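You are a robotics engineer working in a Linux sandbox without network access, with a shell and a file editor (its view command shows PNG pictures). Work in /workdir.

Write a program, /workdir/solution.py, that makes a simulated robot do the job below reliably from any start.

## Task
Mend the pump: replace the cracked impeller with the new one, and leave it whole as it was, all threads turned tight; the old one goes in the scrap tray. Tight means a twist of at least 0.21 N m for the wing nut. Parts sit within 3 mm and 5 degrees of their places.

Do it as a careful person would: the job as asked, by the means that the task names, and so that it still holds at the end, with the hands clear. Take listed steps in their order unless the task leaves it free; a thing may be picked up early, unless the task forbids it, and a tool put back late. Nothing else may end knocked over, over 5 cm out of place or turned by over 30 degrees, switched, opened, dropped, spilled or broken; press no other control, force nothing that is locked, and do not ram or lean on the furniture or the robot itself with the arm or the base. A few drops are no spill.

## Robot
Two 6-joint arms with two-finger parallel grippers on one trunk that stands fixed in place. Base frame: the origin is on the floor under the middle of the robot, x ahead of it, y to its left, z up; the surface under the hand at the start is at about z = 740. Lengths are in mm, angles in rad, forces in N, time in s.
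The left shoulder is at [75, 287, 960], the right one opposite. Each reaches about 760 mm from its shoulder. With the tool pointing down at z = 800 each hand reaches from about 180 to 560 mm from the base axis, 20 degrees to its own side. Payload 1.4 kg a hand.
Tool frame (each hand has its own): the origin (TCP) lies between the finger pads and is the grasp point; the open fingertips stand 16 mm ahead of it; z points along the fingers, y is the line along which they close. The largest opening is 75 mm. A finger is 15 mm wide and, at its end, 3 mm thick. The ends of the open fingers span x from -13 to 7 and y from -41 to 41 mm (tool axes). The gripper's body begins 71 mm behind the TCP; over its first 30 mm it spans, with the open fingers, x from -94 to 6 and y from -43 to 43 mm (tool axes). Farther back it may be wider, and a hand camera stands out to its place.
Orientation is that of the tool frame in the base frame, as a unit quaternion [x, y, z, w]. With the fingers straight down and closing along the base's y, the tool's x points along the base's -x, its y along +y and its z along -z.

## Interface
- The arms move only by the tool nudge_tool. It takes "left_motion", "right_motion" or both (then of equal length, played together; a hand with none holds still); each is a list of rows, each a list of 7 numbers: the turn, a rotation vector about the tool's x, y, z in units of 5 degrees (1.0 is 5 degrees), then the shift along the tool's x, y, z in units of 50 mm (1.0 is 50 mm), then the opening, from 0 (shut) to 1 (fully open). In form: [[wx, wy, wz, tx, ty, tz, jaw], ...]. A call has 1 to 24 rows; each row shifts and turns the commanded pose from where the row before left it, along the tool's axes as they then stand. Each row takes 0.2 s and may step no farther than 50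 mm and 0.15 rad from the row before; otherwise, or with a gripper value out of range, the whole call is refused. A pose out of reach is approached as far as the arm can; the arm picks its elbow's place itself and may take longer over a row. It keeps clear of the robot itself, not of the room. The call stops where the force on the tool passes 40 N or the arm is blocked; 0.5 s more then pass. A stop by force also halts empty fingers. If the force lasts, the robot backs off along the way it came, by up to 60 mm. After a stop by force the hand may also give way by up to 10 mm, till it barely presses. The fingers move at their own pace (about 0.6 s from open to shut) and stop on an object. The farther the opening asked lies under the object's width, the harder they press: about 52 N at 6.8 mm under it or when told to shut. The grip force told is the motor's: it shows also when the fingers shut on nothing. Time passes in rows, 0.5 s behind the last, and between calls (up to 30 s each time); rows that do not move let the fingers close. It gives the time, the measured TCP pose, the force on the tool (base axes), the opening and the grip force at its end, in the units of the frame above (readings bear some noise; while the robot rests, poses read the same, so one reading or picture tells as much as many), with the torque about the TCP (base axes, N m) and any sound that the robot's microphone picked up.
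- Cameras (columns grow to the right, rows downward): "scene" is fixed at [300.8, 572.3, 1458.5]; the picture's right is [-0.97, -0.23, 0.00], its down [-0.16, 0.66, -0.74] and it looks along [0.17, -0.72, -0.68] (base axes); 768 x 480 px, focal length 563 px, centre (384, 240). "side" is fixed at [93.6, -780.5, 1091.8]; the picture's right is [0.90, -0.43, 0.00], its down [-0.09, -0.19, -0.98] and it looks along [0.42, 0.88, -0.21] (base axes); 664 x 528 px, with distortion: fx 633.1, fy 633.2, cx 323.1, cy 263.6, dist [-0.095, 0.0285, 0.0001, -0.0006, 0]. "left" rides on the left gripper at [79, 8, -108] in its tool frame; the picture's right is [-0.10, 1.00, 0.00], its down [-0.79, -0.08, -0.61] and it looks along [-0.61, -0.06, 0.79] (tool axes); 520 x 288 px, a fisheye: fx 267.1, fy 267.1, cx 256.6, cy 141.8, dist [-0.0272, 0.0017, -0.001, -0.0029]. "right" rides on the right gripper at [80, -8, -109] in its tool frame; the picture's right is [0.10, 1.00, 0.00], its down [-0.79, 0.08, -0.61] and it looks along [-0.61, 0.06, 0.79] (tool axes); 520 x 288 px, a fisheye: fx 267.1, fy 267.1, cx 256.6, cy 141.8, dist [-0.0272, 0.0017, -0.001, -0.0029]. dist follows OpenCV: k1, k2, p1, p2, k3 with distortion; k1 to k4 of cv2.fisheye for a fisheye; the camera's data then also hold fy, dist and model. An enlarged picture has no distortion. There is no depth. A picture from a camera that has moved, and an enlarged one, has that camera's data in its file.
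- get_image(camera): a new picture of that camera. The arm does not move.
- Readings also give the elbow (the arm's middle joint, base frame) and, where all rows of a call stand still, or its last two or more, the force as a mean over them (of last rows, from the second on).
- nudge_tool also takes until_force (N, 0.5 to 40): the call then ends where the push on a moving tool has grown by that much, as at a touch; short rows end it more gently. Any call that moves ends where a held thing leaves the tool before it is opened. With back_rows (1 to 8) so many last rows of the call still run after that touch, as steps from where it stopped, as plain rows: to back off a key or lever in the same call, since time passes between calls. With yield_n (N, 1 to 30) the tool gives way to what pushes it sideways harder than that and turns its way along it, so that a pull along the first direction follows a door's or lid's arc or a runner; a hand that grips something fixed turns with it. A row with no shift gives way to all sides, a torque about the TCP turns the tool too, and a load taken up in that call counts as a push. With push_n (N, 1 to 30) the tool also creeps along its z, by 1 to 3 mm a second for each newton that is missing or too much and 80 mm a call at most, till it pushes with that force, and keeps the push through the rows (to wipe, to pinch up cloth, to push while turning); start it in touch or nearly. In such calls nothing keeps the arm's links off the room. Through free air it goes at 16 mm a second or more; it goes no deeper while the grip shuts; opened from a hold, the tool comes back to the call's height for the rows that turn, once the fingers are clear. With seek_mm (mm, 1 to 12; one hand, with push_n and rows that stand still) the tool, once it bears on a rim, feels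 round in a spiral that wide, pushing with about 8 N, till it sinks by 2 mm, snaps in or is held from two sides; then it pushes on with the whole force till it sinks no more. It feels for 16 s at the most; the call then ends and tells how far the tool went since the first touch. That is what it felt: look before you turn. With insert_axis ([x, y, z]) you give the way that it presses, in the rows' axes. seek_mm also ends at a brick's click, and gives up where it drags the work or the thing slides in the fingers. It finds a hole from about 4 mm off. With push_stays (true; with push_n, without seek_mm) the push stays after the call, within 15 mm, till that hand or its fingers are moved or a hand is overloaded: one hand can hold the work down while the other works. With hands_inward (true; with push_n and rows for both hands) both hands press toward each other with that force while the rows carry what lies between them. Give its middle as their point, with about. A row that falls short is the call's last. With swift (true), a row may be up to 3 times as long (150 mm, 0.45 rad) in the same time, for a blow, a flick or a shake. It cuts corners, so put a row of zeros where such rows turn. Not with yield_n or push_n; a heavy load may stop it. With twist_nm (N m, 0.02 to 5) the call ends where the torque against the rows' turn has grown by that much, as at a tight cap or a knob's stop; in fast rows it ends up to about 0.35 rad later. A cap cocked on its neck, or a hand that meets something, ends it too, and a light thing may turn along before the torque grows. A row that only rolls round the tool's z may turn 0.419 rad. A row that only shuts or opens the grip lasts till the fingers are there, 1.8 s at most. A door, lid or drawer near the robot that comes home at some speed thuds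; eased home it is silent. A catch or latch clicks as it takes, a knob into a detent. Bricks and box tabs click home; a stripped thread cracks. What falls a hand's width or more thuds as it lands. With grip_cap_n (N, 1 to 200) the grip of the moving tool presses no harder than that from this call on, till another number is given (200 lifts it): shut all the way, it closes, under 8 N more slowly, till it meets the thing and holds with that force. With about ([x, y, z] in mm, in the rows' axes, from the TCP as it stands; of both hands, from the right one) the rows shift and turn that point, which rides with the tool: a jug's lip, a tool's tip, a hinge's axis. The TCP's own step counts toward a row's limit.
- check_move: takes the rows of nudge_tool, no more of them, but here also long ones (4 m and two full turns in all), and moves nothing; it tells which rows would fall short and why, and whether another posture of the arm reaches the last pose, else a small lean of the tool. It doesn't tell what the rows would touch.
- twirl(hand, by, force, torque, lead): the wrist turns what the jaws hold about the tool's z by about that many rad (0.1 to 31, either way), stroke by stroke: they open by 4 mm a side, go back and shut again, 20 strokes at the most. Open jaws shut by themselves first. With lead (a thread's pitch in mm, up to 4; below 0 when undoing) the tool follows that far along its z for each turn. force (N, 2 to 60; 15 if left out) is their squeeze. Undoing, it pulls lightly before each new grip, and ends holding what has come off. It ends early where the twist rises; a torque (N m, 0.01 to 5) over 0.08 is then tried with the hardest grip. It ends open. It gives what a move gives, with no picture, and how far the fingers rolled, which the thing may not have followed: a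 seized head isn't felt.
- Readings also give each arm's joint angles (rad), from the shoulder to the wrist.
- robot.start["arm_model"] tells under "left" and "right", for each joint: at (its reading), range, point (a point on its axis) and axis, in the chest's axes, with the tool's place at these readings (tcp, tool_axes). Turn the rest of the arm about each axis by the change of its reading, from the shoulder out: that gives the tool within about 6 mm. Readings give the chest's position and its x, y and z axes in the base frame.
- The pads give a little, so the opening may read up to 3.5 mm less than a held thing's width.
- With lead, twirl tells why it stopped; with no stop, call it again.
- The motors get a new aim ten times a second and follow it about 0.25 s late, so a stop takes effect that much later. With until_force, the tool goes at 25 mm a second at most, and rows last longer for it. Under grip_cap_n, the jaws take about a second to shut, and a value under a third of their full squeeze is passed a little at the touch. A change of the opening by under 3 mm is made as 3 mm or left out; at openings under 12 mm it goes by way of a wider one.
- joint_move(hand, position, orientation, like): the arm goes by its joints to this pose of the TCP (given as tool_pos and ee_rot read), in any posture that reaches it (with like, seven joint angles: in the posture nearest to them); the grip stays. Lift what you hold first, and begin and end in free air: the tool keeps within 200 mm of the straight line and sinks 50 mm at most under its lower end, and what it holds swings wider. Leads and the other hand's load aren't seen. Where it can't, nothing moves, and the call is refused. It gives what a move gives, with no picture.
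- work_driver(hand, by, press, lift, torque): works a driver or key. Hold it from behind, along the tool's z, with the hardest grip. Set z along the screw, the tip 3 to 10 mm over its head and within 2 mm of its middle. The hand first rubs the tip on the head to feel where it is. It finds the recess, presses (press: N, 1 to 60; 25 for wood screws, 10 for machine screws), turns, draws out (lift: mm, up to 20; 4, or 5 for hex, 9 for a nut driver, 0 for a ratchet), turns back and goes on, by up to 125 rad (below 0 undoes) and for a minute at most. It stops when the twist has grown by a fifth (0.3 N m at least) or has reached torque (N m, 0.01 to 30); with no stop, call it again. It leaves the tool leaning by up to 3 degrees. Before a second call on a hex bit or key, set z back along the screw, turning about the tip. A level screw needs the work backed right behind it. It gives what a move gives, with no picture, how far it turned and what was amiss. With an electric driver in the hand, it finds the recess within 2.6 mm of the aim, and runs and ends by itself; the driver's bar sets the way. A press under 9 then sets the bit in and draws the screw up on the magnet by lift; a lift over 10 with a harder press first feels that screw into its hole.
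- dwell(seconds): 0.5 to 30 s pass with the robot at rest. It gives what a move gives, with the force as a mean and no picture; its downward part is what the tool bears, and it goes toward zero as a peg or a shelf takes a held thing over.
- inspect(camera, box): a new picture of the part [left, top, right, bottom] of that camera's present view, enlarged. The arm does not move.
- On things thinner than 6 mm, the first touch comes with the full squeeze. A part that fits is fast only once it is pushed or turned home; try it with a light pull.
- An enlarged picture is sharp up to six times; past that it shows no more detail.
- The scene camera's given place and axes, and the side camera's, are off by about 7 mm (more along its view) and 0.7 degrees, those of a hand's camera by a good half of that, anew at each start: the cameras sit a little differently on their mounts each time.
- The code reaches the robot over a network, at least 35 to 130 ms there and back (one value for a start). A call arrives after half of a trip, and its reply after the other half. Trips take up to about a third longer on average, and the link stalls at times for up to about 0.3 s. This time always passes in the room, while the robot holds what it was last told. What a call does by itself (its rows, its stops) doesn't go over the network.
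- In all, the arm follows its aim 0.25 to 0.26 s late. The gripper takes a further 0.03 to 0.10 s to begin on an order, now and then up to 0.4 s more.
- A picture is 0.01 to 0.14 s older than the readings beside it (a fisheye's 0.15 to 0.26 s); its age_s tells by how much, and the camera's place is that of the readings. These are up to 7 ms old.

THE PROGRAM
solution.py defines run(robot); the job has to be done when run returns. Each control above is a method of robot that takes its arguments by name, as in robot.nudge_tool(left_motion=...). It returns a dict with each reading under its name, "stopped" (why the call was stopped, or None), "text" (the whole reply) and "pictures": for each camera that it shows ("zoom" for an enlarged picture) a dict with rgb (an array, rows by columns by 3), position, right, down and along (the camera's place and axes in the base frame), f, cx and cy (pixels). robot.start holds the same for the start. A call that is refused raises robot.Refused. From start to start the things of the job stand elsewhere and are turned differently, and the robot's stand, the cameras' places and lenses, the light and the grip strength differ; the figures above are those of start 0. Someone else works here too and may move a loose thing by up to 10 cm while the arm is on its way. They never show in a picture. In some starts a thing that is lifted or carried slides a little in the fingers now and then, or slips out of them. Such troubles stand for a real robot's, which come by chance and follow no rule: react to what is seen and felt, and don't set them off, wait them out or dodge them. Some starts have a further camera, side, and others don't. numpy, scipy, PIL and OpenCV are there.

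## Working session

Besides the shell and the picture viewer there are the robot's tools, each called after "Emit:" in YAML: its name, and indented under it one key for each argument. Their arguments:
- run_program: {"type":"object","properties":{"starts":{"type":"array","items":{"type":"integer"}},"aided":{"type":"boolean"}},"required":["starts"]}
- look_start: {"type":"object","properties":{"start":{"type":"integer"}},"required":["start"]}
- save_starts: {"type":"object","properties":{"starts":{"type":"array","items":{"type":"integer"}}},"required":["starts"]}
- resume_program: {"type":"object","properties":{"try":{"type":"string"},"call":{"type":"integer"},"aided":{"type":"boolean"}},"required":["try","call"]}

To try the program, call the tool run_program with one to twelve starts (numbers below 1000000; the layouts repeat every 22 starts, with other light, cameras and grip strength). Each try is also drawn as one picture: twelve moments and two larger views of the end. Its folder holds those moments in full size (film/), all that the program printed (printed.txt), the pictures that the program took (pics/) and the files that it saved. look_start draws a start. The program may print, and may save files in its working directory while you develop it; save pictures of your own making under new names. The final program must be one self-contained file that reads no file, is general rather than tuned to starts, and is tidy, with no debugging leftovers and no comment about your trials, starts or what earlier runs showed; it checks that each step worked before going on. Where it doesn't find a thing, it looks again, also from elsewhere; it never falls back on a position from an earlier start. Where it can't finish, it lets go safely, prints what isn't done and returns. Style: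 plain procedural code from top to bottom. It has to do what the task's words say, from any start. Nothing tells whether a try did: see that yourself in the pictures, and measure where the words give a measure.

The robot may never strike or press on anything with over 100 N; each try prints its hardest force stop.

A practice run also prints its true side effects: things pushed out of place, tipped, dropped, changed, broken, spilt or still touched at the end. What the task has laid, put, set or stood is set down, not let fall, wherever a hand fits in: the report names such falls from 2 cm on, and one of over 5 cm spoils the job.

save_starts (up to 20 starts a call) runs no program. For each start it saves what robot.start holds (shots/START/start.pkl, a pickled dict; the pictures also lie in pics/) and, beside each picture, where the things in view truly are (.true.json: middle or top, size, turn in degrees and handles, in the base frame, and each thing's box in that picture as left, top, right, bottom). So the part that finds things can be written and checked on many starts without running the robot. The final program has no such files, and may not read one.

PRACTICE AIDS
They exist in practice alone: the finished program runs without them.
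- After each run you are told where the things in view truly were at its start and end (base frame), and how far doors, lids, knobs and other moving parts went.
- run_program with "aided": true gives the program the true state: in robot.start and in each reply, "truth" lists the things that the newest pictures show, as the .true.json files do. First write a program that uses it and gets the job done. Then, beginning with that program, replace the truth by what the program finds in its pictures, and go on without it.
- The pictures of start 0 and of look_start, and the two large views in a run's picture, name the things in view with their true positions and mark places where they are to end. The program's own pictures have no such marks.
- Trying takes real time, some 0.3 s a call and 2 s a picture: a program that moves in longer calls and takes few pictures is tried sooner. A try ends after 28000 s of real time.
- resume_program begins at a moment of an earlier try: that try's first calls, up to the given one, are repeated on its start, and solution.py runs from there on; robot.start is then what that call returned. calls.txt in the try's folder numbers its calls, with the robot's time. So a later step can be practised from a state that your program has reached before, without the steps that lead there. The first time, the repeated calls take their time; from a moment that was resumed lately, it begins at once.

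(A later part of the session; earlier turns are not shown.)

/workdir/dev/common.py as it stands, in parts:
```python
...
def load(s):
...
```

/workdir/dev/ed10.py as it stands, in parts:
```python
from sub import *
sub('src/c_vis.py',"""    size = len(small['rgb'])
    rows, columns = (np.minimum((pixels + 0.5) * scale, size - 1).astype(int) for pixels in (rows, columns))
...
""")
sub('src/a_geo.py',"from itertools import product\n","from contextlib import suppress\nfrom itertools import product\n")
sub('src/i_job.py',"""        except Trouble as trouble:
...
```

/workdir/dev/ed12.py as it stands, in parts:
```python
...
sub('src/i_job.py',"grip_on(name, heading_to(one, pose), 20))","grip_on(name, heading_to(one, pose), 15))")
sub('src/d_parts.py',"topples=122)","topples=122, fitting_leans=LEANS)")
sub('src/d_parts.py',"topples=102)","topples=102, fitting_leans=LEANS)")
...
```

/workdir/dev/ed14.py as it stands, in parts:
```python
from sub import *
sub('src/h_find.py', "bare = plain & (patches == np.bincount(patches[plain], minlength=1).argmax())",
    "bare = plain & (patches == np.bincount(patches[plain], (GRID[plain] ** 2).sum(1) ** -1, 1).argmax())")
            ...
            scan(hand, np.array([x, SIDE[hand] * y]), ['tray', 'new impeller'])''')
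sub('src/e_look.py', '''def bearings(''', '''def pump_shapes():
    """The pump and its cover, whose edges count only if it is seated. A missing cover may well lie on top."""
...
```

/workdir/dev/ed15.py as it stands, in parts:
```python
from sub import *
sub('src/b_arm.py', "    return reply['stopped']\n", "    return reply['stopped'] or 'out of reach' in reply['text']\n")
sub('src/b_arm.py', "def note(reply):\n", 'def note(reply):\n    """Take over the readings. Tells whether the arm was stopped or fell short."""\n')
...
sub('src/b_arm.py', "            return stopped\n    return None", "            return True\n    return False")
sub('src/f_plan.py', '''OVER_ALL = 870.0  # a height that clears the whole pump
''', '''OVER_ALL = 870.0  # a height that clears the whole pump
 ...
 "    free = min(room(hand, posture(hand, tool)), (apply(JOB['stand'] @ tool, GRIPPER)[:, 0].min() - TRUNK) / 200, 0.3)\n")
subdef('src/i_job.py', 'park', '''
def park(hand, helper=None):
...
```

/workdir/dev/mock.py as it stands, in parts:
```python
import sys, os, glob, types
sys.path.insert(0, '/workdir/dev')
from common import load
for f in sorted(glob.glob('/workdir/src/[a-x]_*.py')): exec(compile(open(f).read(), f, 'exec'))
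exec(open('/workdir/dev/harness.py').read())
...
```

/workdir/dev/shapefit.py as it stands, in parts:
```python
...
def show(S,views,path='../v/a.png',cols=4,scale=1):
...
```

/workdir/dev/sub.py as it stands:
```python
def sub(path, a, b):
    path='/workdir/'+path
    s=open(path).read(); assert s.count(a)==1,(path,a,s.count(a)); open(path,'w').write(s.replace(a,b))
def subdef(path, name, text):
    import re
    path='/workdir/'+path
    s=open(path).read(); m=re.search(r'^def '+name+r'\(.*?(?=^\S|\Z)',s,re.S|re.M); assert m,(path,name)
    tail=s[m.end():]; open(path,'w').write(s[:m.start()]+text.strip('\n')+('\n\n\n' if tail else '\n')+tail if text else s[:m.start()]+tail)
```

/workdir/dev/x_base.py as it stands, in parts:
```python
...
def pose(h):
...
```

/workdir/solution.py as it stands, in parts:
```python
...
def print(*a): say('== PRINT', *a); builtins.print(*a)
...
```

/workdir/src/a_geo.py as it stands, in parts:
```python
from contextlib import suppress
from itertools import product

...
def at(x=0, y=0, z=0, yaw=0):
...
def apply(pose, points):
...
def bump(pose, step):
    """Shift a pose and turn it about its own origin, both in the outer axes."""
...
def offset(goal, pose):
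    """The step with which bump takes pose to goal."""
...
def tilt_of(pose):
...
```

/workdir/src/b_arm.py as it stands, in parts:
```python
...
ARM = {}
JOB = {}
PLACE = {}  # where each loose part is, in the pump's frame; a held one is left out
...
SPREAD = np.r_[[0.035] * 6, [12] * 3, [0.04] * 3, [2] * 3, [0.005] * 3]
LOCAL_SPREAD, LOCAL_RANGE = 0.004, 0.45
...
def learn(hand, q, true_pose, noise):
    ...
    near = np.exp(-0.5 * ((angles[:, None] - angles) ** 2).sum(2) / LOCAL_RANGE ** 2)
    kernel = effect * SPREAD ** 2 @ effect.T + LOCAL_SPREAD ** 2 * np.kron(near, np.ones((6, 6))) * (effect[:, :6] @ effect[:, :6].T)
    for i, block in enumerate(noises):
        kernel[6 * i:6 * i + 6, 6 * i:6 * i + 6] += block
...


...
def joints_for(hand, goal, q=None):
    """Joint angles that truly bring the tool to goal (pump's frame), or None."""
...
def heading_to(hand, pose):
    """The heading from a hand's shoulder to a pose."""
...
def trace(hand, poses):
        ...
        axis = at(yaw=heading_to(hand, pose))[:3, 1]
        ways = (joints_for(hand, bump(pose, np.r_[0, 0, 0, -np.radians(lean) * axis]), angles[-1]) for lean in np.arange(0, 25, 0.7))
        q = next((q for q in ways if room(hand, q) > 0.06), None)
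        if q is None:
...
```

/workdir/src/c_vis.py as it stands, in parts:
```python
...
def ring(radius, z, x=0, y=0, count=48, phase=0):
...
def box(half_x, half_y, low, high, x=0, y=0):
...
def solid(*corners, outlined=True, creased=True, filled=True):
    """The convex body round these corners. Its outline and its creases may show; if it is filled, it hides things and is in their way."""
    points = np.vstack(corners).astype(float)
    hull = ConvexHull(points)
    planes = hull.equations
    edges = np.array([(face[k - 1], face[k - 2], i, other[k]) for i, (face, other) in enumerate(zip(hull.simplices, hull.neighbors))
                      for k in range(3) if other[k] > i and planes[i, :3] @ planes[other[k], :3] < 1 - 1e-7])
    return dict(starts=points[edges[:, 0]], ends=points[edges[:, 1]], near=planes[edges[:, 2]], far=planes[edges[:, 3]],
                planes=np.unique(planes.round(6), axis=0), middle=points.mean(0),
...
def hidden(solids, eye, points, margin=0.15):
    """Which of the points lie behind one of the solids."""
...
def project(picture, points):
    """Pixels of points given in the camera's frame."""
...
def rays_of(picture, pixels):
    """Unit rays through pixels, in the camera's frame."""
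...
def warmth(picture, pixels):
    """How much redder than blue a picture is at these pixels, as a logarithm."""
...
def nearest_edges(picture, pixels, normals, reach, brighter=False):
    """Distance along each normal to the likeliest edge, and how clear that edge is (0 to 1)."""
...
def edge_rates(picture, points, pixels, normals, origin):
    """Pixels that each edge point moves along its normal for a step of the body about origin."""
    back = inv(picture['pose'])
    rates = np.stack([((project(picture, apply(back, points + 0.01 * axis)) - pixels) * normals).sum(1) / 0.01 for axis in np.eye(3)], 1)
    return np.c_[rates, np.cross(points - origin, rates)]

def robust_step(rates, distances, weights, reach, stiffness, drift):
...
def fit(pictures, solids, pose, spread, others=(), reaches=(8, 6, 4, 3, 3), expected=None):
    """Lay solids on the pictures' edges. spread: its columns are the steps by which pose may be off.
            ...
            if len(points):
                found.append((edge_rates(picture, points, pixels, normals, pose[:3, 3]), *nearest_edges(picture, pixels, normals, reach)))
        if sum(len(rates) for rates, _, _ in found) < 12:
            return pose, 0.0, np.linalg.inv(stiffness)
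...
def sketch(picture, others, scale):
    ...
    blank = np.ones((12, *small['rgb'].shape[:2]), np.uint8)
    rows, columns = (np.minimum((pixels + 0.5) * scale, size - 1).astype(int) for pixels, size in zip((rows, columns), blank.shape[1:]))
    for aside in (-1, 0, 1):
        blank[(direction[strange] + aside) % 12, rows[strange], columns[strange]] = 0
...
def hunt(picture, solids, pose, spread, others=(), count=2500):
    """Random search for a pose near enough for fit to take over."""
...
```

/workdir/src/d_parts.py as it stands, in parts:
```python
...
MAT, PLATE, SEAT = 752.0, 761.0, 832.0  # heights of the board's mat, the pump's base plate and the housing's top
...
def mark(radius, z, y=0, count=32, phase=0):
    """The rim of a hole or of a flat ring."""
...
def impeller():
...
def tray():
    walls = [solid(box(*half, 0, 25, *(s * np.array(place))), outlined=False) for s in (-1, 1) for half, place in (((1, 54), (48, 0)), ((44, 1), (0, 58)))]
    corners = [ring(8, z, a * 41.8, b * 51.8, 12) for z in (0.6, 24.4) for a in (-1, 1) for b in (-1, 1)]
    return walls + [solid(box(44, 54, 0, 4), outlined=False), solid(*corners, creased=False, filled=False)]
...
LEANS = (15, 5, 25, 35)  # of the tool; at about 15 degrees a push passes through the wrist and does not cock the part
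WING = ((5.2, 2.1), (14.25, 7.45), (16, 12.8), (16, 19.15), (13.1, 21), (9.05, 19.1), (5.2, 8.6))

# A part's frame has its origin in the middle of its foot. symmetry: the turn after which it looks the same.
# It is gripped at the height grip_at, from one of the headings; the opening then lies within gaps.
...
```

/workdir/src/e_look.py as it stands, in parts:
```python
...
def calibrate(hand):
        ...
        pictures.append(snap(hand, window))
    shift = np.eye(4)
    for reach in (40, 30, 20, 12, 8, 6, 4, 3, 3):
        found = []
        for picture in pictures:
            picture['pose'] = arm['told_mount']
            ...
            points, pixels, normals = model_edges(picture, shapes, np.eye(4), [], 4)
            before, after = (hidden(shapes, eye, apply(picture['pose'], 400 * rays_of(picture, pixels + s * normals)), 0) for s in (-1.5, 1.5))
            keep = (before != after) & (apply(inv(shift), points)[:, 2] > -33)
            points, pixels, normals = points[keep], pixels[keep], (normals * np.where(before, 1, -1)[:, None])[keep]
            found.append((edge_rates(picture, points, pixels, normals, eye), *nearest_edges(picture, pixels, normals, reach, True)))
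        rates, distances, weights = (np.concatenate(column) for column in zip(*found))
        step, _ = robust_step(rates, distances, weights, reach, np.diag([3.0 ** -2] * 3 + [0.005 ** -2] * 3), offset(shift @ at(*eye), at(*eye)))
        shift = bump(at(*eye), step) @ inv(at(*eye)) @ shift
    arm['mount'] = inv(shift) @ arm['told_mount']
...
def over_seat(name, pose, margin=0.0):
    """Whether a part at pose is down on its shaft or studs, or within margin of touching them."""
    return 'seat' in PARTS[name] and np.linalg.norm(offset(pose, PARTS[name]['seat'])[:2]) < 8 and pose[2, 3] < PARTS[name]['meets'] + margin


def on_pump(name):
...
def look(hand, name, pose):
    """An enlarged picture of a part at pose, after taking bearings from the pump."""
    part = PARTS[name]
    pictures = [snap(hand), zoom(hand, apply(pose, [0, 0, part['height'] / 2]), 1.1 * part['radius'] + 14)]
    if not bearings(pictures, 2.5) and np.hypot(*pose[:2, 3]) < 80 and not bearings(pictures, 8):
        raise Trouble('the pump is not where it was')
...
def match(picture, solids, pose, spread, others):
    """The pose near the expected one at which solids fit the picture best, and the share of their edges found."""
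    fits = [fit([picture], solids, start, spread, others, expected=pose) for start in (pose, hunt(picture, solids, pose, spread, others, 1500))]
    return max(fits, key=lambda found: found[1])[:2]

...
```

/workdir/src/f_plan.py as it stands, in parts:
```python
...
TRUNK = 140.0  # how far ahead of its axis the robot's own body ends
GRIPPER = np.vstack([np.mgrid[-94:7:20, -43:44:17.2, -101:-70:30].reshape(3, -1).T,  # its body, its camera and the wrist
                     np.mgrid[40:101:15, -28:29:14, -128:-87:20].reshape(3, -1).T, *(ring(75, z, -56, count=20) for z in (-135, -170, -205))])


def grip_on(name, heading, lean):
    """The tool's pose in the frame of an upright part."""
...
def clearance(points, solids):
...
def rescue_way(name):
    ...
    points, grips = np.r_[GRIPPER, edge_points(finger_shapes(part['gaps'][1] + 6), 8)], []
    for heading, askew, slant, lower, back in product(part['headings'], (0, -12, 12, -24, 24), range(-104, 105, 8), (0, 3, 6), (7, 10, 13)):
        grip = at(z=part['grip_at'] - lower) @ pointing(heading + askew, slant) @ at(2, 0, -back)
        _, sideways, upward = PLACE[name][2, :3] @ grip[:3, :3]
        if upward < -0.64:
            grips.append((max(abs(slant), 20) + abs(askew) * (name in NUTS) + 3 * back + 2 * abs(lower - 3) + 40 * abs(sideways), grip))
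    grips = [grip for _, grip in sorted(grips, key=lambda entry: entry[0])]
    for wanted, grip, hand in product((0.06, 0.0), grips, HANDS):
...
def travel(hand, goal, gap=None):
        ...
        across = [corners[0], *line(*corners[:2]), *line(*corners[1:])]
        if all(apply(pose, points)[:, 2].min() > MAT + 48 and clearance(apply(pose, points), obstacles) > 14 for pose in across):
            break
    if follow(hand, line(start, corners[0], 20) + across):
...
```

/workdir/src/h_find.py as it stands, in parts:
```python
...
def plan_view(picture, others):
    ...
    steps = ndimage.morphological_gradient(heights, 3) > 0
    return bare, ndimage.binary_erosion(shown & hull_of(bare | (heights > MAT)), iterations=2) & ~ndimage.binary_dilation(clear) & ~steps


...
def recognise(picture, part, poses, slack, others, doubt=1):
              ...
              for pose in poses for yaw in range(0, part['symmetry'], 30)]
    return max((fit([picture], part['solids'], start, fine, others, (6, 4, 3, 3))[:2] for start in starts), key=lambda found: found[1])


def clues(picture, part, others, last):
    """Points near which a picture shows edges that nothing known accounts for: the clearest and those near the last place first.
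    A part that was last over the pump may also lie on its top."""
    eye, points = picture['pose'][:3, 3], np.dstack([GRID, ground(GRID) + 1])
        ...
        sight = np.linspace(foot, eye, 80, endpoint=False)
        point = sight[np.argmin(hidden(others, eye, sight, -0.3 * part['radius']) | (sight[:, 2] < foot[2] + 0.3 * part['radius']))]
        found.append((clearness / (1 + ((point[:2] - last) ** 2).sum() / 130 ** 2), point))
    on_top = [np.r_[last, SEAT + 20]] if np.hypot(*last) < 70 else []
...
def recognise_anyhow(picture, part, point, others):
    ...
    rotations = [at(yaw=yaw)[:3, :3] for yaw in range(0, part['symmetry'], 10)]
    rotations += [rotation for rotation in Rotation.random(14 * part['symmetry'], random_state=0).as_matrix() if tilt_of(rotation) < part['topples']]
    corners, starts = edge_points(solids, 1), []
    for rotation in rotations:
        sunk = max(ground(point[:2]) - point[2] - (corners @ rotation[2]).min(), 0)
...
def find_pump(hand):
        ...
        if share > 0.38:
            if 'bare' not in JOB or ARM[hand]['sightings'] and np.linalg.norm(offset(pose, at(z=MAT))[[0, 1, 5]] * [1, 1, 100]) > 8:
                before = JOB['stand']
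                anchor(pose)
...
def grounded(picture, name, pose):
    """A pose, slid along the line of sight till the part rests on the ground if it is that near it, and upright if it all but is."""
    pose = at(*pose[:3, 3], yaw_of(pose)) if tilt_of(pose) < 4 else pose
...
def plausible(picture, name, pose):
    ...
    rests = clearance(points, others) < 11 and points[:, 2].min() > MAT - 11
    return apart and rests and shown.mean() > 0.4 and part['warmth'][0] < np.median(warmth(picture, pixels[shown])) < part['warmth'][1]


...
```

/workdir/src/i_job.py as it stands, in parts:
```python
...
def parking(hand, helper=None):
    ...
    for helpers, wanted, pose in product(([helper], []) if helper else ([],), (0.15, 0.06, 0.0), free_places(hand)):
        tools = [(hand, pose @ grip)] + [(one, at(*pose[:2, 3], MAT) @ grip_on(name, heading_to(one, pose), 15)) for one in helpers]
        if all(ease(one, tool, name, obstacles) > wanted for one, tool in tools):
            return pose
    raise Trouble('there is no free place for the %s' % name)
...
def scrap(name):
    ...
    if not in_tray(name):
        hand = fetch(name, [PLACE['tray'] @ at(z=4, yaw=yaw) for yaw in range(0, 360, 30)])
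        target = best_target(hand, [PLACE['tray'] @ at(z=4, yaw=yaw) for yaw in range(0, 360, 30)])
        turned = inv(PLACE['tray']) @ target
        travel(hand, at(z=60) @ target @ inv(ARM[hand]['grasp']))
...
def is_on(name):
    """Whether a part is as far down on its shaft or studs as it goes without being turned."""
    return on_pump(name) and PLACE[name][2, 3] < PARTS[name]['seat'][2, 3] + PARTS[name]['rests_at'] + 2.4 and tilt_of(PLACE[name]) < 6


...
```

```bash
cd /workdir; cat > dev/ed16.py <<'EOF'
import sys; sys.path.insert(0, '/workdir/dev')
from sub import sub
import glob
sub('src/a_geo.py', 'from contextlib import suppress\n', '''"""Replace the pump's cracked impeller.

Each hand finds its true pose by fitting a model of the pump to its camera's pictures, and finds the parts the same way.
The wing nuts and the cover are stood on the mat, the old impeller in the tray; then the pump is put together again.
Poses are 4 x 4 matrices in mm, in the pump's frame unless said otherwise; that frame's origin is on the floor under the shaft.
"""
from contextlib import suppress
''')
sub('src/b_arm.py', """    kernel = effect * SPREAD ** 2 @ effect.T + LOCAL_SPREAD ** 2 * np.kron(near, np.ones((6, 6))) * (effect[:, :6] @ effect[:, :6].T)
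""", """    local = LOCAL_SPREAD ** 2 * np.kron(near, np.ones((6, 6))) * (effect[:, :6] @ effect[:, :6].T)
    kernel = effect * SPREAD ** 2 @ effect.T + local
""")
sub('src/b_arm.py', """        ways = (joints_for(hand, bump(pose, np.r_[0, 0, 0, -np.radians(lean) * axis]), angles[-1]) for lean in np.arange(0, 25, 0.7))
""", """        leant = (bump(pose, np.r_[0, 0, 0, -np.radians(lean) * axis]) for lean in np.arange(0, 25, 0.7))
        ways = (joints_for(hand, goal, angles[-1]) for goal in leant)
""")
sub('src/c_vis.py', '''    """The convex body round these corners. Its outline and its creases may show; if it is filled, it hides things and is in their way."""
''', '''    """The convex body round these corners. Its outline and its creases may show.
    If it is filled, it hides things and is in their way."""
''')
sub('src/c_vis.py', """    edges = np.array([(face[k - 1], face[k - 2], i, other[k]) for i, (face, other) in enumerate(zip(hull.simplices, hull.neighbors))
""", """    edges = np.array([(face[k - 1], face[k - 2], i, other[k])
                      for i, (face, other) in enumerate(zip(hull.simplices, hull.neighbors))
""")
sub('src/c_vis.py', """    rates = np.stack([((project(picture, apply(back, points + 0.01 * axis)) - pixels) * normals).sum(1) / 0.01 for axis in np.eye(3)], 1)
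""", """    moved = [project(picture, apply(back, points + 0.01 * axis)) - pixels for axis in np.eye(3)]
    rates = np.stack([(shift * normals).sum(1) / 0.01 for shift in moved], 1)
""")
sub('src/c_vis.py', """                found.append((edge_rates(picture, points, pixels, normals, pose[:3, 3]), *nearest_edges(picture, pixels, normals, reach)))
""", """                rates = edge_rates(picture, points, pixels, normals, pose[:3, 3])
                found.append((rates, *nearest_edges(picture, pixels, normals, reach)))
""")
sub('src/c_vis.py', """    rows, columns = (np.minimum((pixels + 0.5) * scale, size - 1).astype(int) for pixels, size in zip((rows, columns), blank.shape[1:]))
""", """    rows = np.minimum((rows + 0.5) * scale, blank.shape[1] - 1).astype(int)
    columns = np.minimum((columns + 0.5) * scale, blank.shape[2] - 1).astype(int)
""")
sub('src/d_parts.py', """    walls = [solid(box(*half, 0, 25, *(s * np.array(place))), outlined=False) for s in (-1, 1) for half, place in (((1, 54), (48, 0)), ((44, 1), (0, 58)))]
""", """    walls = [solid(wall, outlined=False) for s in (-1, 1) for wall in (box(1, 54, 0, 25, x=48 * s), box(44, 1, 0, 25, y=58 * s))]
""")
s = open('/workdir/src/d_parts.py').read()
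s = s[:s.index("# A part's frame has its origin")] + '''# A part's frame has its origin in the middle of its foot. It looks the same after a turn by symmetry (degrees),
# its warmth of colour lies within the given bounds, and it can come to rest tilted by up to topples (degrees).
# It is gripped at the height grip_at, from one of the headings; the opening then lies within gaps,
# and the part is narrower by one of the shares in squashes. It is put on the pump with one of the fitting_leans.
# There it touches shaft or studs at the height meets, and may be turned to and fro by wiggle to find them.
# It takes a push or pull of up to so many newtons, may stick at the stops above its seat and, unturned, ends at rests_at.
NUT = dict(solids=[solid(ring(7.55, 0, count=24), ring(7.55, 10.1, count=24)), mark(4.4, 10.1),
                   *(solid(*(box(1.8, 0, z, z, y=s * y) for y, z in WING)) for s in (-1, 1))],
           radius=17, height=21, weight=0.1, symmetry=180, warmth=(-0.4, 0.6), topples=122,
           grip_at=15.5, headings=(0, 180), gaps=(28, 34), squashes=(), fitting_leans=LEANS,
           meets=850.3, wiggle=0, push=6, pull=8, stops=(0, 3, 6, 14), rests_at=6)
COVER = dict(solids=[solid(*(ring(radius, z, 0, y) for z in (0, 4) for radius, y in ((38, 0), (9.86, 58), (9.86, -58)))),
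                     solid(ring(15.37, 4), ring(15.37, 20.8), ring(13.2, 23)), mark(3.8, 4, 58), mark(3.8, 4, -58)],
             radius=68, height=23, weight=2.7, symmetry=180, warmth=(-0.1, 9), topples=102,
             grip_at=16, headings=range(0, 360, 30), gaps=(27, 33), squashes=(), fitting_leans=LEANS,
             meets=850.3, wiggle=1, push=6, pull=30, stops=(0, 6, 12, 18), rests_at=0)
IMPELLER = dict(solids=impeller(), radius=29, height=44, weight=0.7, symmetry=60, topples=112,
                grip_at=43, headings=range(30, 390, 60), gaps=(9, 20), squashes=np.arange(0, 0.41, 0.02), fitting_leans=(15, 9),
                meets=836.2, wiggle=3, push=34, pull=36, stops=(0, 7, 14, 21, 28, 34), rests_at=0)
NUTS = ('left nut', 'right nut')
PARTS = {'left nut': dict(NUT, seat=at(0, 58, 836)),
         'right nut': dict(NUT, seat=at(0, -58, 836)),
         'cover': dict(COVER, seat=at(z=SEAT)),
         'old impeller': dict(IMPELLER, seat=at(z=802), warmth=(-0.1, 0.8)),
         'new impeller': dict(IMPELLER, seat=at(z=802), warmth=(-9, -0.1)),
         'tray': dict(solids=tray(), radius=78, height=25, symmetry=180, warmth=(0.6, 9), sure=0.6)}
'''
open('/workdir/src/d_parts.py', 'w').write(s)
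sub('src/e_look.py', """            before, after = (hidden(shapes, eye, apply(picture['pose'], 400 * rays_of(picture, pixels + s * normals)), 0) for s in (-1.5, 1.5))
""", """            beyond = [apply(picture['pose'], 400 * rays_of(picture, pixels + s * normals)) for s in (-1.5, 1.5)]
            before, after = (hidden(shapes, eye, side, 0) for side in beyond)
""")
sub('src/e_look.py', """            found.append((edge_rates(picture, points, pixels, normals, eye), *nearest_edges(picture, pixels, normals, reach, True)))
""", """            rates = edge_rates(picture, points, pixels, normals, eye)
            found.append((rates, *nearest_edges(picture, pixels, normals, reach, True)))
""")
sub('src/e_look.py', """        step, _ = robust_step(rates, distances, weights, reach, np.diag([3.0 ** -2] * 3 + [0.005 ** -2] * 3), offset(shift @ at(*eye), at(*eye)))
""", """        step, _ = robust_step(rates, distances, weights, reach, stiffness, offset(shift @ at(*eye), at(*eye)))
""")
sub('src/e_look.py', """    shift = np.eye(4)
""", """    shift, stiffness = np.eye(4), np.diag([3.0 ** -2] * 3 + [0.005 ** -2] * 3)
""")
sub('src/e_look.py', """    return 'seat' in PARTS[name] and np.linalg.norm(offset(pose, PARTS[name]['seat'])[:2]) < 8 and pose[2, 3] < PARTS[name]['meets'] + margin
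""", """    part = PARTS[name]
    return 'seat' in part and np.linalg.norm(offset(pose, part['seat'])[:2]) < 8 and pose[2, 3] < part['meets'] + margin
""")
sub('src/e_look.py', """    fits = [fit([picture], solids, start, spread, others, expected=pose) for start in (pose, hunt(picture, solids, pose, spread, others, 1500))]
""", """    starts = pose, hunt(picture, solids, pose, spread, others, 1500)
    fits = [fit([picture], solids, start, spread, others, expected=pose) for start in starts]
""")
sub('src/f_plan.py', """GRIPPER = np.vstack([np.mgrid[-94:7:20, -43:44:17.2, -101:-70:30].reshape(3, -1).T,  # its body, its camera and the wrist
                     np.mgrid[40:101:15, -28:29:14, -128:-87:20].reshape(3, -1).T, *(ring(75, z, -56, count=20) for z in (-135, -170, -205))])
""", """GRIPPER = np.vstack([np.mgrid[-94:7:20, -43:44:17.2, -101:-70:30].reshape(3, -1).T,  # its body
                     np.mgrid[40:101:15, -28:29:14, -128:-87:20].reshape(3, -1).T,  # its camera
                     *(ring(75, z, -56, count=20) for z in (-135, -170, -205))])  # the wrist
""")
sub('src/f_plan.py', """    for heading, askew, slant, lower, back in product(part['headings'], (0, -12, 12, -24, 24), range(-104, 105, 8), (0, 3, 6), (7, 10, 13)):
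""", """    choices = product(part['headings'], (0, -12, 12, -24, 24), range(-104, 105, 8), (0, 3, 6), (7, 10, 13))
    for heading, askew, slant, lower, back in choices:
""")
sub('src/f_plan.py', """            grips.append((max(abs(slant), 20) + abs(askew) * (name in NUTS) + 3 * back + 2 * abs(lower - 3) + 40 * abs(sideways), grip))
""", """            cost = max(abs(slant), 20) + abs(askew) * (name in NUTS) + 3 * back + 2 * abs(lower - 3) + 40 * abs(sideways)
            grips.append((cost, grip))
""")
sub('src/f_plan.py', """        if all(apply(pose, points)[:, 2].min() > MAT + 48 and clearance(apply(pose, points), obstacles) > 14 for pose in across):
""", """        swept = (apply(pose, points) for pose in across)
        if all(there[:, 2].min() > MAT + 48 and clearance(there, obstacles) > 14 for there in swept):
""")
sub('src/h_find.py', """    return bare, ndimage.binary_erosion(shown & hull_of(bare | (heights > MAT)), iterations=2) & ~ndimage.binary_dilation(clear) & ~steps
""", """    board = ndimage.binary_erosion(shown & hull_of(bare | (heights > MAT)), iterations=2)
    return bare, board & ~ndimage.binary_dilation(clear) & ~steps
""")
sub('src/h_find.py', """    return max((fit([picture], part['solids'], start, fine, others, (6, 4, 3, 3))[:2] for start in starts), key=lambda found: found[1])
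""", """    fits = [fit([picture], part['solids'], start, fine, others, (6, 4, 3, 3)) for start in starts]
    return max(fits, key=lambda found: found[1])[:2]
""")
sub('src/h_find.py', '''    """Points near which a picture shows edges that nothing known accounts for: the clearest and those near the last place first.
    A part that was last over the pump may also lie on its top."""''', '''    """Points near which a picture shows edges that nothing known accounts for: first the clearest and those near the last place.
    A part that was last over the pump may also lie on its top."""'''.replace('first the clearest and those near the last place.\n    A part', 'the clearest and those\n    near the last place first. A part'))
sub('src/h_find.py', """        point = sight[np.argmin(hidden(others, eye, sight, -0.3 * part['radius']) | (sight[:, 2] < foot[2] + 0.3 * part['radius']))]
""", """        point = sight[np.argmin(hidden(others, eye, sight, -depth) | (sight[:, 2] < foot[2] + depth))]
""")
sub('src/h_find.py', """    found = []
    for foot, clearness""", """    found, depth = [], 0.3 * part['radius']
    for foot, clearness""")
sub('src/h_find.py', """    rotations += [rotation for rotation in Rotation.random(14 * part['symmetry'], random_state=0).as_matrix() if tilt_of(rotation) < part['topples']]
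""", """    rotations += [rotation for rotation in Rotation.random(14 * part['symmetry'], random_state=0).as_matrix()
                  if tilt_of(rotation) < part['topples']]
""")
sub('src/h_find.py', """            if 'bare' not in JOB or ARM[hand]['sightings'] and np.linalg.norm(offset(pose, at(z=MAT))[[0, 1, 5]] * [1, 1, 100]) > 8:
""", """            moved = np.linalg.norm(offset(pose, at(z=MAT))[[0, 1, 5]] * [1, 1, 100]) > 8
            if 'bare' not in JOB or ARM[hand]['sightings'] and moved:
""")
sub('src/h_find.py', '''    """A pose, slid along the line of sight till the part rests on the ground if it is that near it, and upright if it all but is."""''',
 '''    """A fitted pose, made upright if it all but is, and slid along the line of sight on to the ground if that is near."""''')
sub('src/h_find.py', """    return apart and rests and shown.mean() > 0.4 and part['warmth'][0] < np.median(warmth(picture, pixels[shown])) < part['warmth'][1]
""", """    coldest, warmest = part['warmth']
    return apart and rests and shown.mean() > 0.4 and coldest < np.median(warmth(picture, pixels[shown])) < warmest
""")
sub('src/i_job.py', """        tools = [(hand, pose @ grip)] + [(one, at(*pose[:2, 3], MAT) @ grip_on(name, heading_to(one, pose), 15)) for one in helpers]
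""", """        tools = [(hand, pose @ grip)]
        tools += [(one, at(*pose[:2, 3], MAT) @ grip_on(name, heading_to(one, pose), 15)) for one in helpers]
""")
sub('src/i_job.py', """    return on_pump(name) and PLACE[name][2, 3] < PARTS[name]['seat'][2, 3] + PARTS[name]['rests_at'] + 2.4 and tilt_of(PLACE[name]) < 6
""", """    lowest = PARTS[name]['seat'][2, 3] + PARTS[name]['rests_at']
    return on_pump(name) and PLACE[name][2, 3] < lowest + 2.4 and tilt_of(PLACE[name]) < 6
""")
sub('src/i_job.py', """        hand = fetch(name, [PLACE['tray'] @ at(z=4, yaw=yaw) for yaw in range(0, 360, 30)])
        target = best_target(hand, [PLACE['tray'] @ at(z=4, yaw=yaw) for yaw in range(0, 360, 30)])
""", """        targets = [PLACE['tray'] @ at(z=4, yaw=yaw) for yaw in range(0, 360, 30)]
        hand = fetch(name, targets)
        target = best_target(hand, targets)
""")
for i, f in enumerate(sorted(glob.glob('/workdir/src/[a-x]_*.py'))):
    s = open(f).read().strip('\n') + '\n'
    open(f, 'w').write(('\n\n' if i else '') + s)
EOF
python3 dev/ed16.py && cat src/[a-x]_*.py > /tmp/final.py && python3 -m py_compile /tmp/final.py && awk 'length>128 {print FNR": "length": "$0}' /tmp/final.py; cat dev/mock.py | head -80
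```

```text
650: 129:     walls = [solid(wall, outlined=False) for s in (-1, 1) for wall in (box(1, 54, 0, 25, x=48 * s), box(44, 1, 0, 25, y=58 * s))]
import sys, os, glob, types
sys.path.insert(0, '/workdir/dev')
from common import load
for f in sorted(glob.glob('/workdir/src/[a-x]_*.py')): exec(compile(open(f).read(), f, 'exec'))
exec(open('/workdir/dev/harness.py').read())
W = {}
class Mock:
    class Refused(Exception): pass
    def __init__(s, d): s.start = d; s.r = dict(d); s.aim = {}; s.t = 0; s.minroom = 9
    def nudge_tool(s, **k):
        h = [h for h in HANDS if h + '_motion' in k][0]; a = ARM[h]; rows = k[h + '_motion']; assert 1 <= len(rows) <= 24
        aim = s.aim.get(h, forward(h, a['q'])[0]); q = a['q']
        for r in rows:
            lim = 3 if k.get('swift') else 1
            assert np.linalg.norm(r[3:6]) <= lim and np.radians(5 * np.linalg.norm(r[:3])) <= .15 * lim
            aim = aim @ frame(turn(np.radians(5 * np.array(r[:3]))), 50 * np.array(r[3:6])); q2 = inverse(h, aim, q)
            if q2 is None: say('!!! IK fail'); W['bad'] = W.get('bad', 0) + 1
            else: q = q2
            s.minroom = min(s.minroom, room(h, q))
        s.aim[h] = aim; s.t += .2 * len(rows) + .6; T = forward(h, q)[0]
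        if a['holds']:
            n = a['holds']; P = inv(JOB['stand']) @ T @ a['grasp']; floor = MAT; top = 2000
            if np.hypot(*(P[:2, 3] - PARTS[n]['seat'][:2, 3])) < 25: floor = PARTS[n]['seat'][2, 3] + PARTS[n]['rests_at']; T[:2, 3] -= (P[:2, 3] - PARTS[n]['seat'][:2, 3]) * (P[2, 3] < PARTS[n]['meets'])
            T[2, 3] += max(floor - P[2, 3], 0); q = inverse(h, T, q)
        gap = rows[-1][6] * 75; tool = inv(JOB['stand']) @ T; tz = 0
        if gap == 0:
            n = a['holds'] or min(PLACE, key=lambda n: np.linalg.norm(PLACE[n][:3, 3] + [0, 0, PARTS[n].get('grip_at', 900)] - tool[:3, 3])); gap = 11 if 'imp' in n else 30.8
            if n in NUTS and n in PLACE and W.get('up'): tz = max(0, 836 - PLACE[n][2, 3]) * 360 * .009
        s.r = dict(s.r, **{h + '_joint angles': np.insert(q, 2, 0), h + '_tool_pos': T[:3, 3], h + '_finger_gap': gap, h + '_wrist_torque': [0, 0, tz]}, time=s.t, stopped=None, text='')
        return s.r
def calibrate(hand):
    move(hand, inv(JOB['stand']) @ at(330, SIDE[hand] * 250, 900) @ pointing(0, 0)); move(hand, at(z=70) @ tool_pose(hand))
def snap(hand, w=None): return {}
def look(*a): return {}
def bearings(*a): return True
def spot(hand, name, *a): return True
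def examine(hand): return True
def find_on_pump(hand, name): return True
def find_pump(hand):
    lookout(hand, np.zeros(2))
    if 'bare' not in JOB: anchor(inv(JOB['stand']) @ W['pump'])
def comb(*a): pass
def scan(hand, place, names):
    lookout(hand, place); G = GRID
    for n in names: PLACE.setdefault(n, W[n])
    b = (abs(G[..., 0] + 12) < 148) & (abs(G[..., 1]) < 380) & ~((abs(G[..., 0]) < 72) & (abs(G[..., 1]) < 92)) & ~((G[..., 0] > 0) & (abs(G[..., 1]) < 90))
    for x, y, r in ((-95, 175, 8), (-95, 245, 8), (*W['new impeller'][:2, 3], 38), (*W['new impeller'][:2, 3] + [25, 0], 35)): b &= np.hypot(G[..., 0] - x, G[..., 1] - y) > r
    JOB['bare'] = b & ~((abs(G[..., 0] - 85) < 72) & (abs(G[..., 1] + 230) < 68))
_ctn = come_to_nut
def come_to_nut(name): W['last'] = dict(PLACE); return _ctn(name)
_du = do_up
def do_up(name): W['up'] = 1; return _du(name)
exec(open('/workdir/dev/common_x.py').read())
def checkpoint(n): pass
def keep(*a): pass
STEPS = [(globals()[s.__name__ if s.__name__ != 'outer' else s], n, w) for s, n, w in STEPS]
os.makedirs('/tmp/mock', exist_ok=True); os.chdir('/tmp/mock')
for s in map(int, sys.argv[1:]):
    d, T = load(s); W.clear(); c = np.array(T['pump body'][0]['centre']) * [1, 1, 0]; W['pump'] = at(*c)
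    t = T['new impeller'][0]; W['new impeller'] = at(*(np.array(t['centre']) - c)[:2], MAT, t['yaw'] + 90); W['tray'] = at(70, -230, MAT)
    DEV.update(n=0, out=open(f'log{s}.txt', 'w'), t0=time.time()); m = Mock(d); run(m); DEV['out'].close()
    L = open(f'log{s}.txt').read().split('\n')
    builtins.print(s, c[:2], 'calls', DEV['n'], 't', round(m.t), 'cpu', round(time.time() - DEV['t0']), 'room', round(m.minroom, 2), 'bad', W.get('bad'), [l.split(' ', 1)[1][:90] for l in L if '!!' in l][:3])
    builtins.print('    ', *[' '.join(l.split()[1:]).replace('(None,) ','').replace('752.','').split('] yaw')[0].split(' [-3')[0].split(' [ ')[0] if 0 else (' '.join(l.split('parking')[1].replace('(None,)','').split('752')[0].split()) if 'parking' in l else l.split('way')[1].split('[')[0].strip()+'/'+l.split()[-1]) for l in L if 'parking' in l or ' way ' in l], sep=' | ')
```

```bash
cd /workdir; python3 - <<'EOF'
import sys; sys.path.insert(0,'dev')
from sub import sub
sub('src/d_parts.py', "    walls = [solid(wall, outlined=False) for s in (-1, 1) for wall in (box(1, 54, 0, 25, x=48 * s), box(44, 1, 0, 25, y=58 * s))]\n",
 "    walls = [solid(wall, outlined=False) for s in (-1, 1) for wall in (box(1, 54, 0, 25, 48 * s), box(44, 1, 0, 25, 0, 58 * s))]\n")
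EOF
cd dev; timeout 550 python3 mock.py 0 14 3; ls -t ../runs | head -5; ls ../runs/$(ls -t ../runs | head -1)
```

```text
0 [455. -50.] calls 479 t 856 cpu 11 room 0.14 bad None []
     | [-75. 120. | [-75. 120. | [ -90. -120. | [ -90. -120. | cover right/15.0 | [-105. -240. | [-105. -240. | old impeller right/15.0 | new impeller None None/None | new impeller left/15.0 | ('right',) [-120. 60. | ('right',) [-120. 60. | new impeller right/15.0 | cover right/15.0 | left nut left/15.0 | right nut right/15.0
14 [505. 100.] calls 460 t 818 cpu 10 room 0.05 bad None []
     | [-105. 75. | [-105. 75. | [-105. -60. | [-105. -60. | cover left/15.0 | [-105. -180. | [-105. -180. | old impeller right/35.0 | new impeller left/15.0 | cover left/25.0 | left nut left/15.0 | right nut left/25.0
3 [ 405. -100.] calls 458 t 821 cpu 9 room 0.11 bad None []
     | [-105. 60. | [-105. 60. | [ -45. -135. | [ -45. -135. | cover right/15.0 | [ -75. -240. | [ -75. -240. | old impeller right/15.0 | new impeller right/15.0 | cover right/15.0 | left nut left/15.0 | right nut right/15.0
047_start141
046_start141
045_start141
044_start141
043_start139
calls.txt
film
film.png
k
log.txt
pics
printed.txt
solution.py
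```

```bash
cd /workdir; cat dev/kv.py; cat dev/lr.sh dev/lg.sh; grep -l "== comb" runs/*/log.txt | tail -5
```

```text
import glob,pickle,sys,re
for f in sorted(glob.glob('/workdir/src/[a-x]_*.py')): exec(open(f).read())
from common import sheet,label
np.set_printoptions(precision=2,suppress=True,linewidth=220)
def deg(x): return np.r_[x[:3],np.degrees(x[3:])]
def desc(T): return f"{T[:3,3].round(1)} yaw {yaw_of(T):.1f} tilt {min(tilt_of(T),180-tilt_of(T)):.1f}"
def kept(run,pat=''):
    out=[]
    for f in sorted(glob.glob(f'/workdir/runs/{run}*/k/*.pkl')):
        if re.search(pat,f.split('/')[-1]):
            p=pickle.load(open(f,'rb'));p['rgb']=cv2.imdecode(p['rgb'],1);p['file']=f.split('/')[-1][:-4];p['run']=f.split('/')[-3];out.append(p)
    return out
def draw(p,items,scale=1,im=None,col=(0,255,0),gap=3):
    if im is None: im=cv2.resize(p['rgb'],None,fx=scale,fy=scale,interpolation=cv2.INTER_CUBIC)
    for solids,T in items:
        _,px,_=model_edges(p,solids,T,p.get('hand',[]),gap/scale)
        for u,v in np.round((px+.5)*scale-.5).astype(int): im[v,u]=col
    return im
def crop(p,P,r,size=400):
    Q=apply(inv(p['pose']),P);u,v=project(p,Q);s=size/2/(p['f']*r/np.linalg.norm(Q))
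    q=dict(p);q['rgb']=cv2.warpAffine(p['rgb'],np.array([[s,0,size/2-.5-s*u],[0,s,size/2-.5-s*v]]),(size,size),flags=cv2.INTER_CUBIC)
    q['f']=p['f']*s;q['cx']=(p['cx']-.5-u)*s+size/2;q['cy']=(p['cy']-.5-v)*s+size/2
    if 'fy' in p:q['fy']=p['fy']*s
    return {a:b for a,b in q.items() if a!='maps' and not isinstance(a,tuple)}
#!/bin/bash
W=${W:-190} /workdir/dev/lg.sh $1 "$2" | grep -E '==|!!|spot|pinch|examine|Traceback|Error|stopped|nudge' | sed -E "s/array//g; s/\[[^]]*\] \('true', \(\(/T(/; s/, \[[0-9., ]*\]\)\)//; s/ F \[.*gap/ gap/"
#!/bin/bash
# lg.sh run [from-regex]
sed -n "/${2:-.}/,\$p" /workdir/runs/$1/log.txt | grep -v 'bearings True 2.5 0.[5-9]' | sed 's/  */ /g; s/|[0-9]*s//; s/\[ /[/g; s/\. / /g; s/\.\]/]/g' | cut -c1-${W:-170}
runs/040_start141/log.txt
runs/040_start146/log.txt
runs/040_start168/log.txt
runs/041_start139/log.txt
runs/043_start139/log.txt
```

```bash
cd /workdir/dev; cat > eq.py <<'EOF'
import glob, pickle, sys
def ns(d):
    g = {}
    for f in sorted(glob.glob(d + '/[a-x]_*.py')): exec(compile(open(f).read(), f, 'exec'), g)
    return g
import numpy as np, cv2
fs = sorted(glob.glob('/workdir/runs/043_start139/k/*.pkl'))
w = [f for f in fs if f.endswith('_w.pkl')][1]; z = [f for f in fs if f.endswith('_z.pkl')][2]
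out = []
for d in ('/workdir/bak/src_044', '/workdir/src'):
    g = ns(d); r = []
    P = []
    for f in (w, z):
        p = pickle.load(open(f, 'rb')); p['rgb'] = cv2.imdecode(p['rgb'], 1); P.append(p)
    g['PLACE'].update(P[0]['place']); g['JOB']['bare'] = g['plan_view'](P[0], g['all_but']())[0]
    part = g['PARTS']['cover']; others = g['all_but']('cover')
    r.append(g['plan_view'](P[0], others)[1].sum())
    cl = g['clues'](P[0], part, others, np.zeros(2)); r.append(np.array(cl).sum())
    fits = g['recognise_anyhow'](P[1], part, np.array([0, 0, 845.]), others); r.append(max(m for m, _ in fits))
    pose, share = g['recognise'](P[1], part, [g['at'](z=832)], 3, others); r += [share, pose.sum(), g['plausible'](P[1], 'cover', pose)]
    r.append(g['match'](P[1], part['solids'], pose, np.diag([3, 3, 1.5, .01, .01, .1]), others)[1])
    r.append(sum(b['planes'].sum() for b in g['PARTS']['tray']['solids']))
    out.append(r); print(r)
    print({n: {k: v for k, v in sorted(p.items()) if k not in ('solids', 'seat')}.__repr__().__hash__() for n, p in g['PARTS'].items()})
EOF
python3 eq.py; cd ..; cp -r src bak/src_045; cat src/[a-x]_*.py > solution.py; python3 -m py_compile solution.py; wc solution.py
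```

```text
 1716 10454 80618 solution.py
Traceback (most recent call last):
  File "/workdir/dev/eq.py", line 15, in <module>
    g['PLACE'].update(P[0]['place']); g['JOB']['bare'] = g['plan_view'](P[0], g['all_but']())[0]
                                                                              ~~~~~~~~~~~~^^
  File "/workdir/bak/src_044/e_look.py", line 80, in all_but
    return BODY + part_shapes([name for name in PARTS if name not in names])
                  ~~~~~~~~~~~^^^^^^^^^^^^^^^^^^^^^^^^^^^^^^^^^^^^^^^^^^^^^^^
  File "/workdir/bak/src_044/e_look.py", line 76, in part_shapes
    [body for hand in HANDS if ARM[hand]['holds'] in names for body in placed(held_shapes(hand), held_pose(hand))]
                               ~~~^^^^^^
KeyError: 'left'
```

```bash
cd /workdir/dev; sed -i "s/g = ns(d); r = \[\]/g = ns(d); r = []; g['ARM'].update(left=dict(holds=None), right=dict(holds=None))/" eq.py; python3 eq.py
```

```text
[np.int64(1082), np.float64(3348.6396498480367), np.float64(14.57510789244783), np.float64(0.16421933859197171), np.float64(839.7116722003038), np.True_, np.float64(0.153358920234869), np.float64(-1759.014136)]
{'left nut': 683490619659597819, 'right nut': 683490619659597819, 'cover': -2132940689352971038, 'old impeller': -3299698874059401954, 'new impeller': -6287335232002374843, 'tray': -6808164657258079636}
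[np.int64(1082), np.float64(3348.6396498480367), np.float64(14.57510789244783), np.float64(0.16421933859197171), np.float64(839.7116722003038), np.True_, np.float64(0.153358920234869), np.float64(-1759.014136)]
{'left nut': 683490619659597819, 'right nut': 683490619659597819, 'cover': -2132940689352971038, 'old impeller': -3299698874059401954, 'new impeller': -6287335232002374843, 'tray': -6808164657258079636}
```

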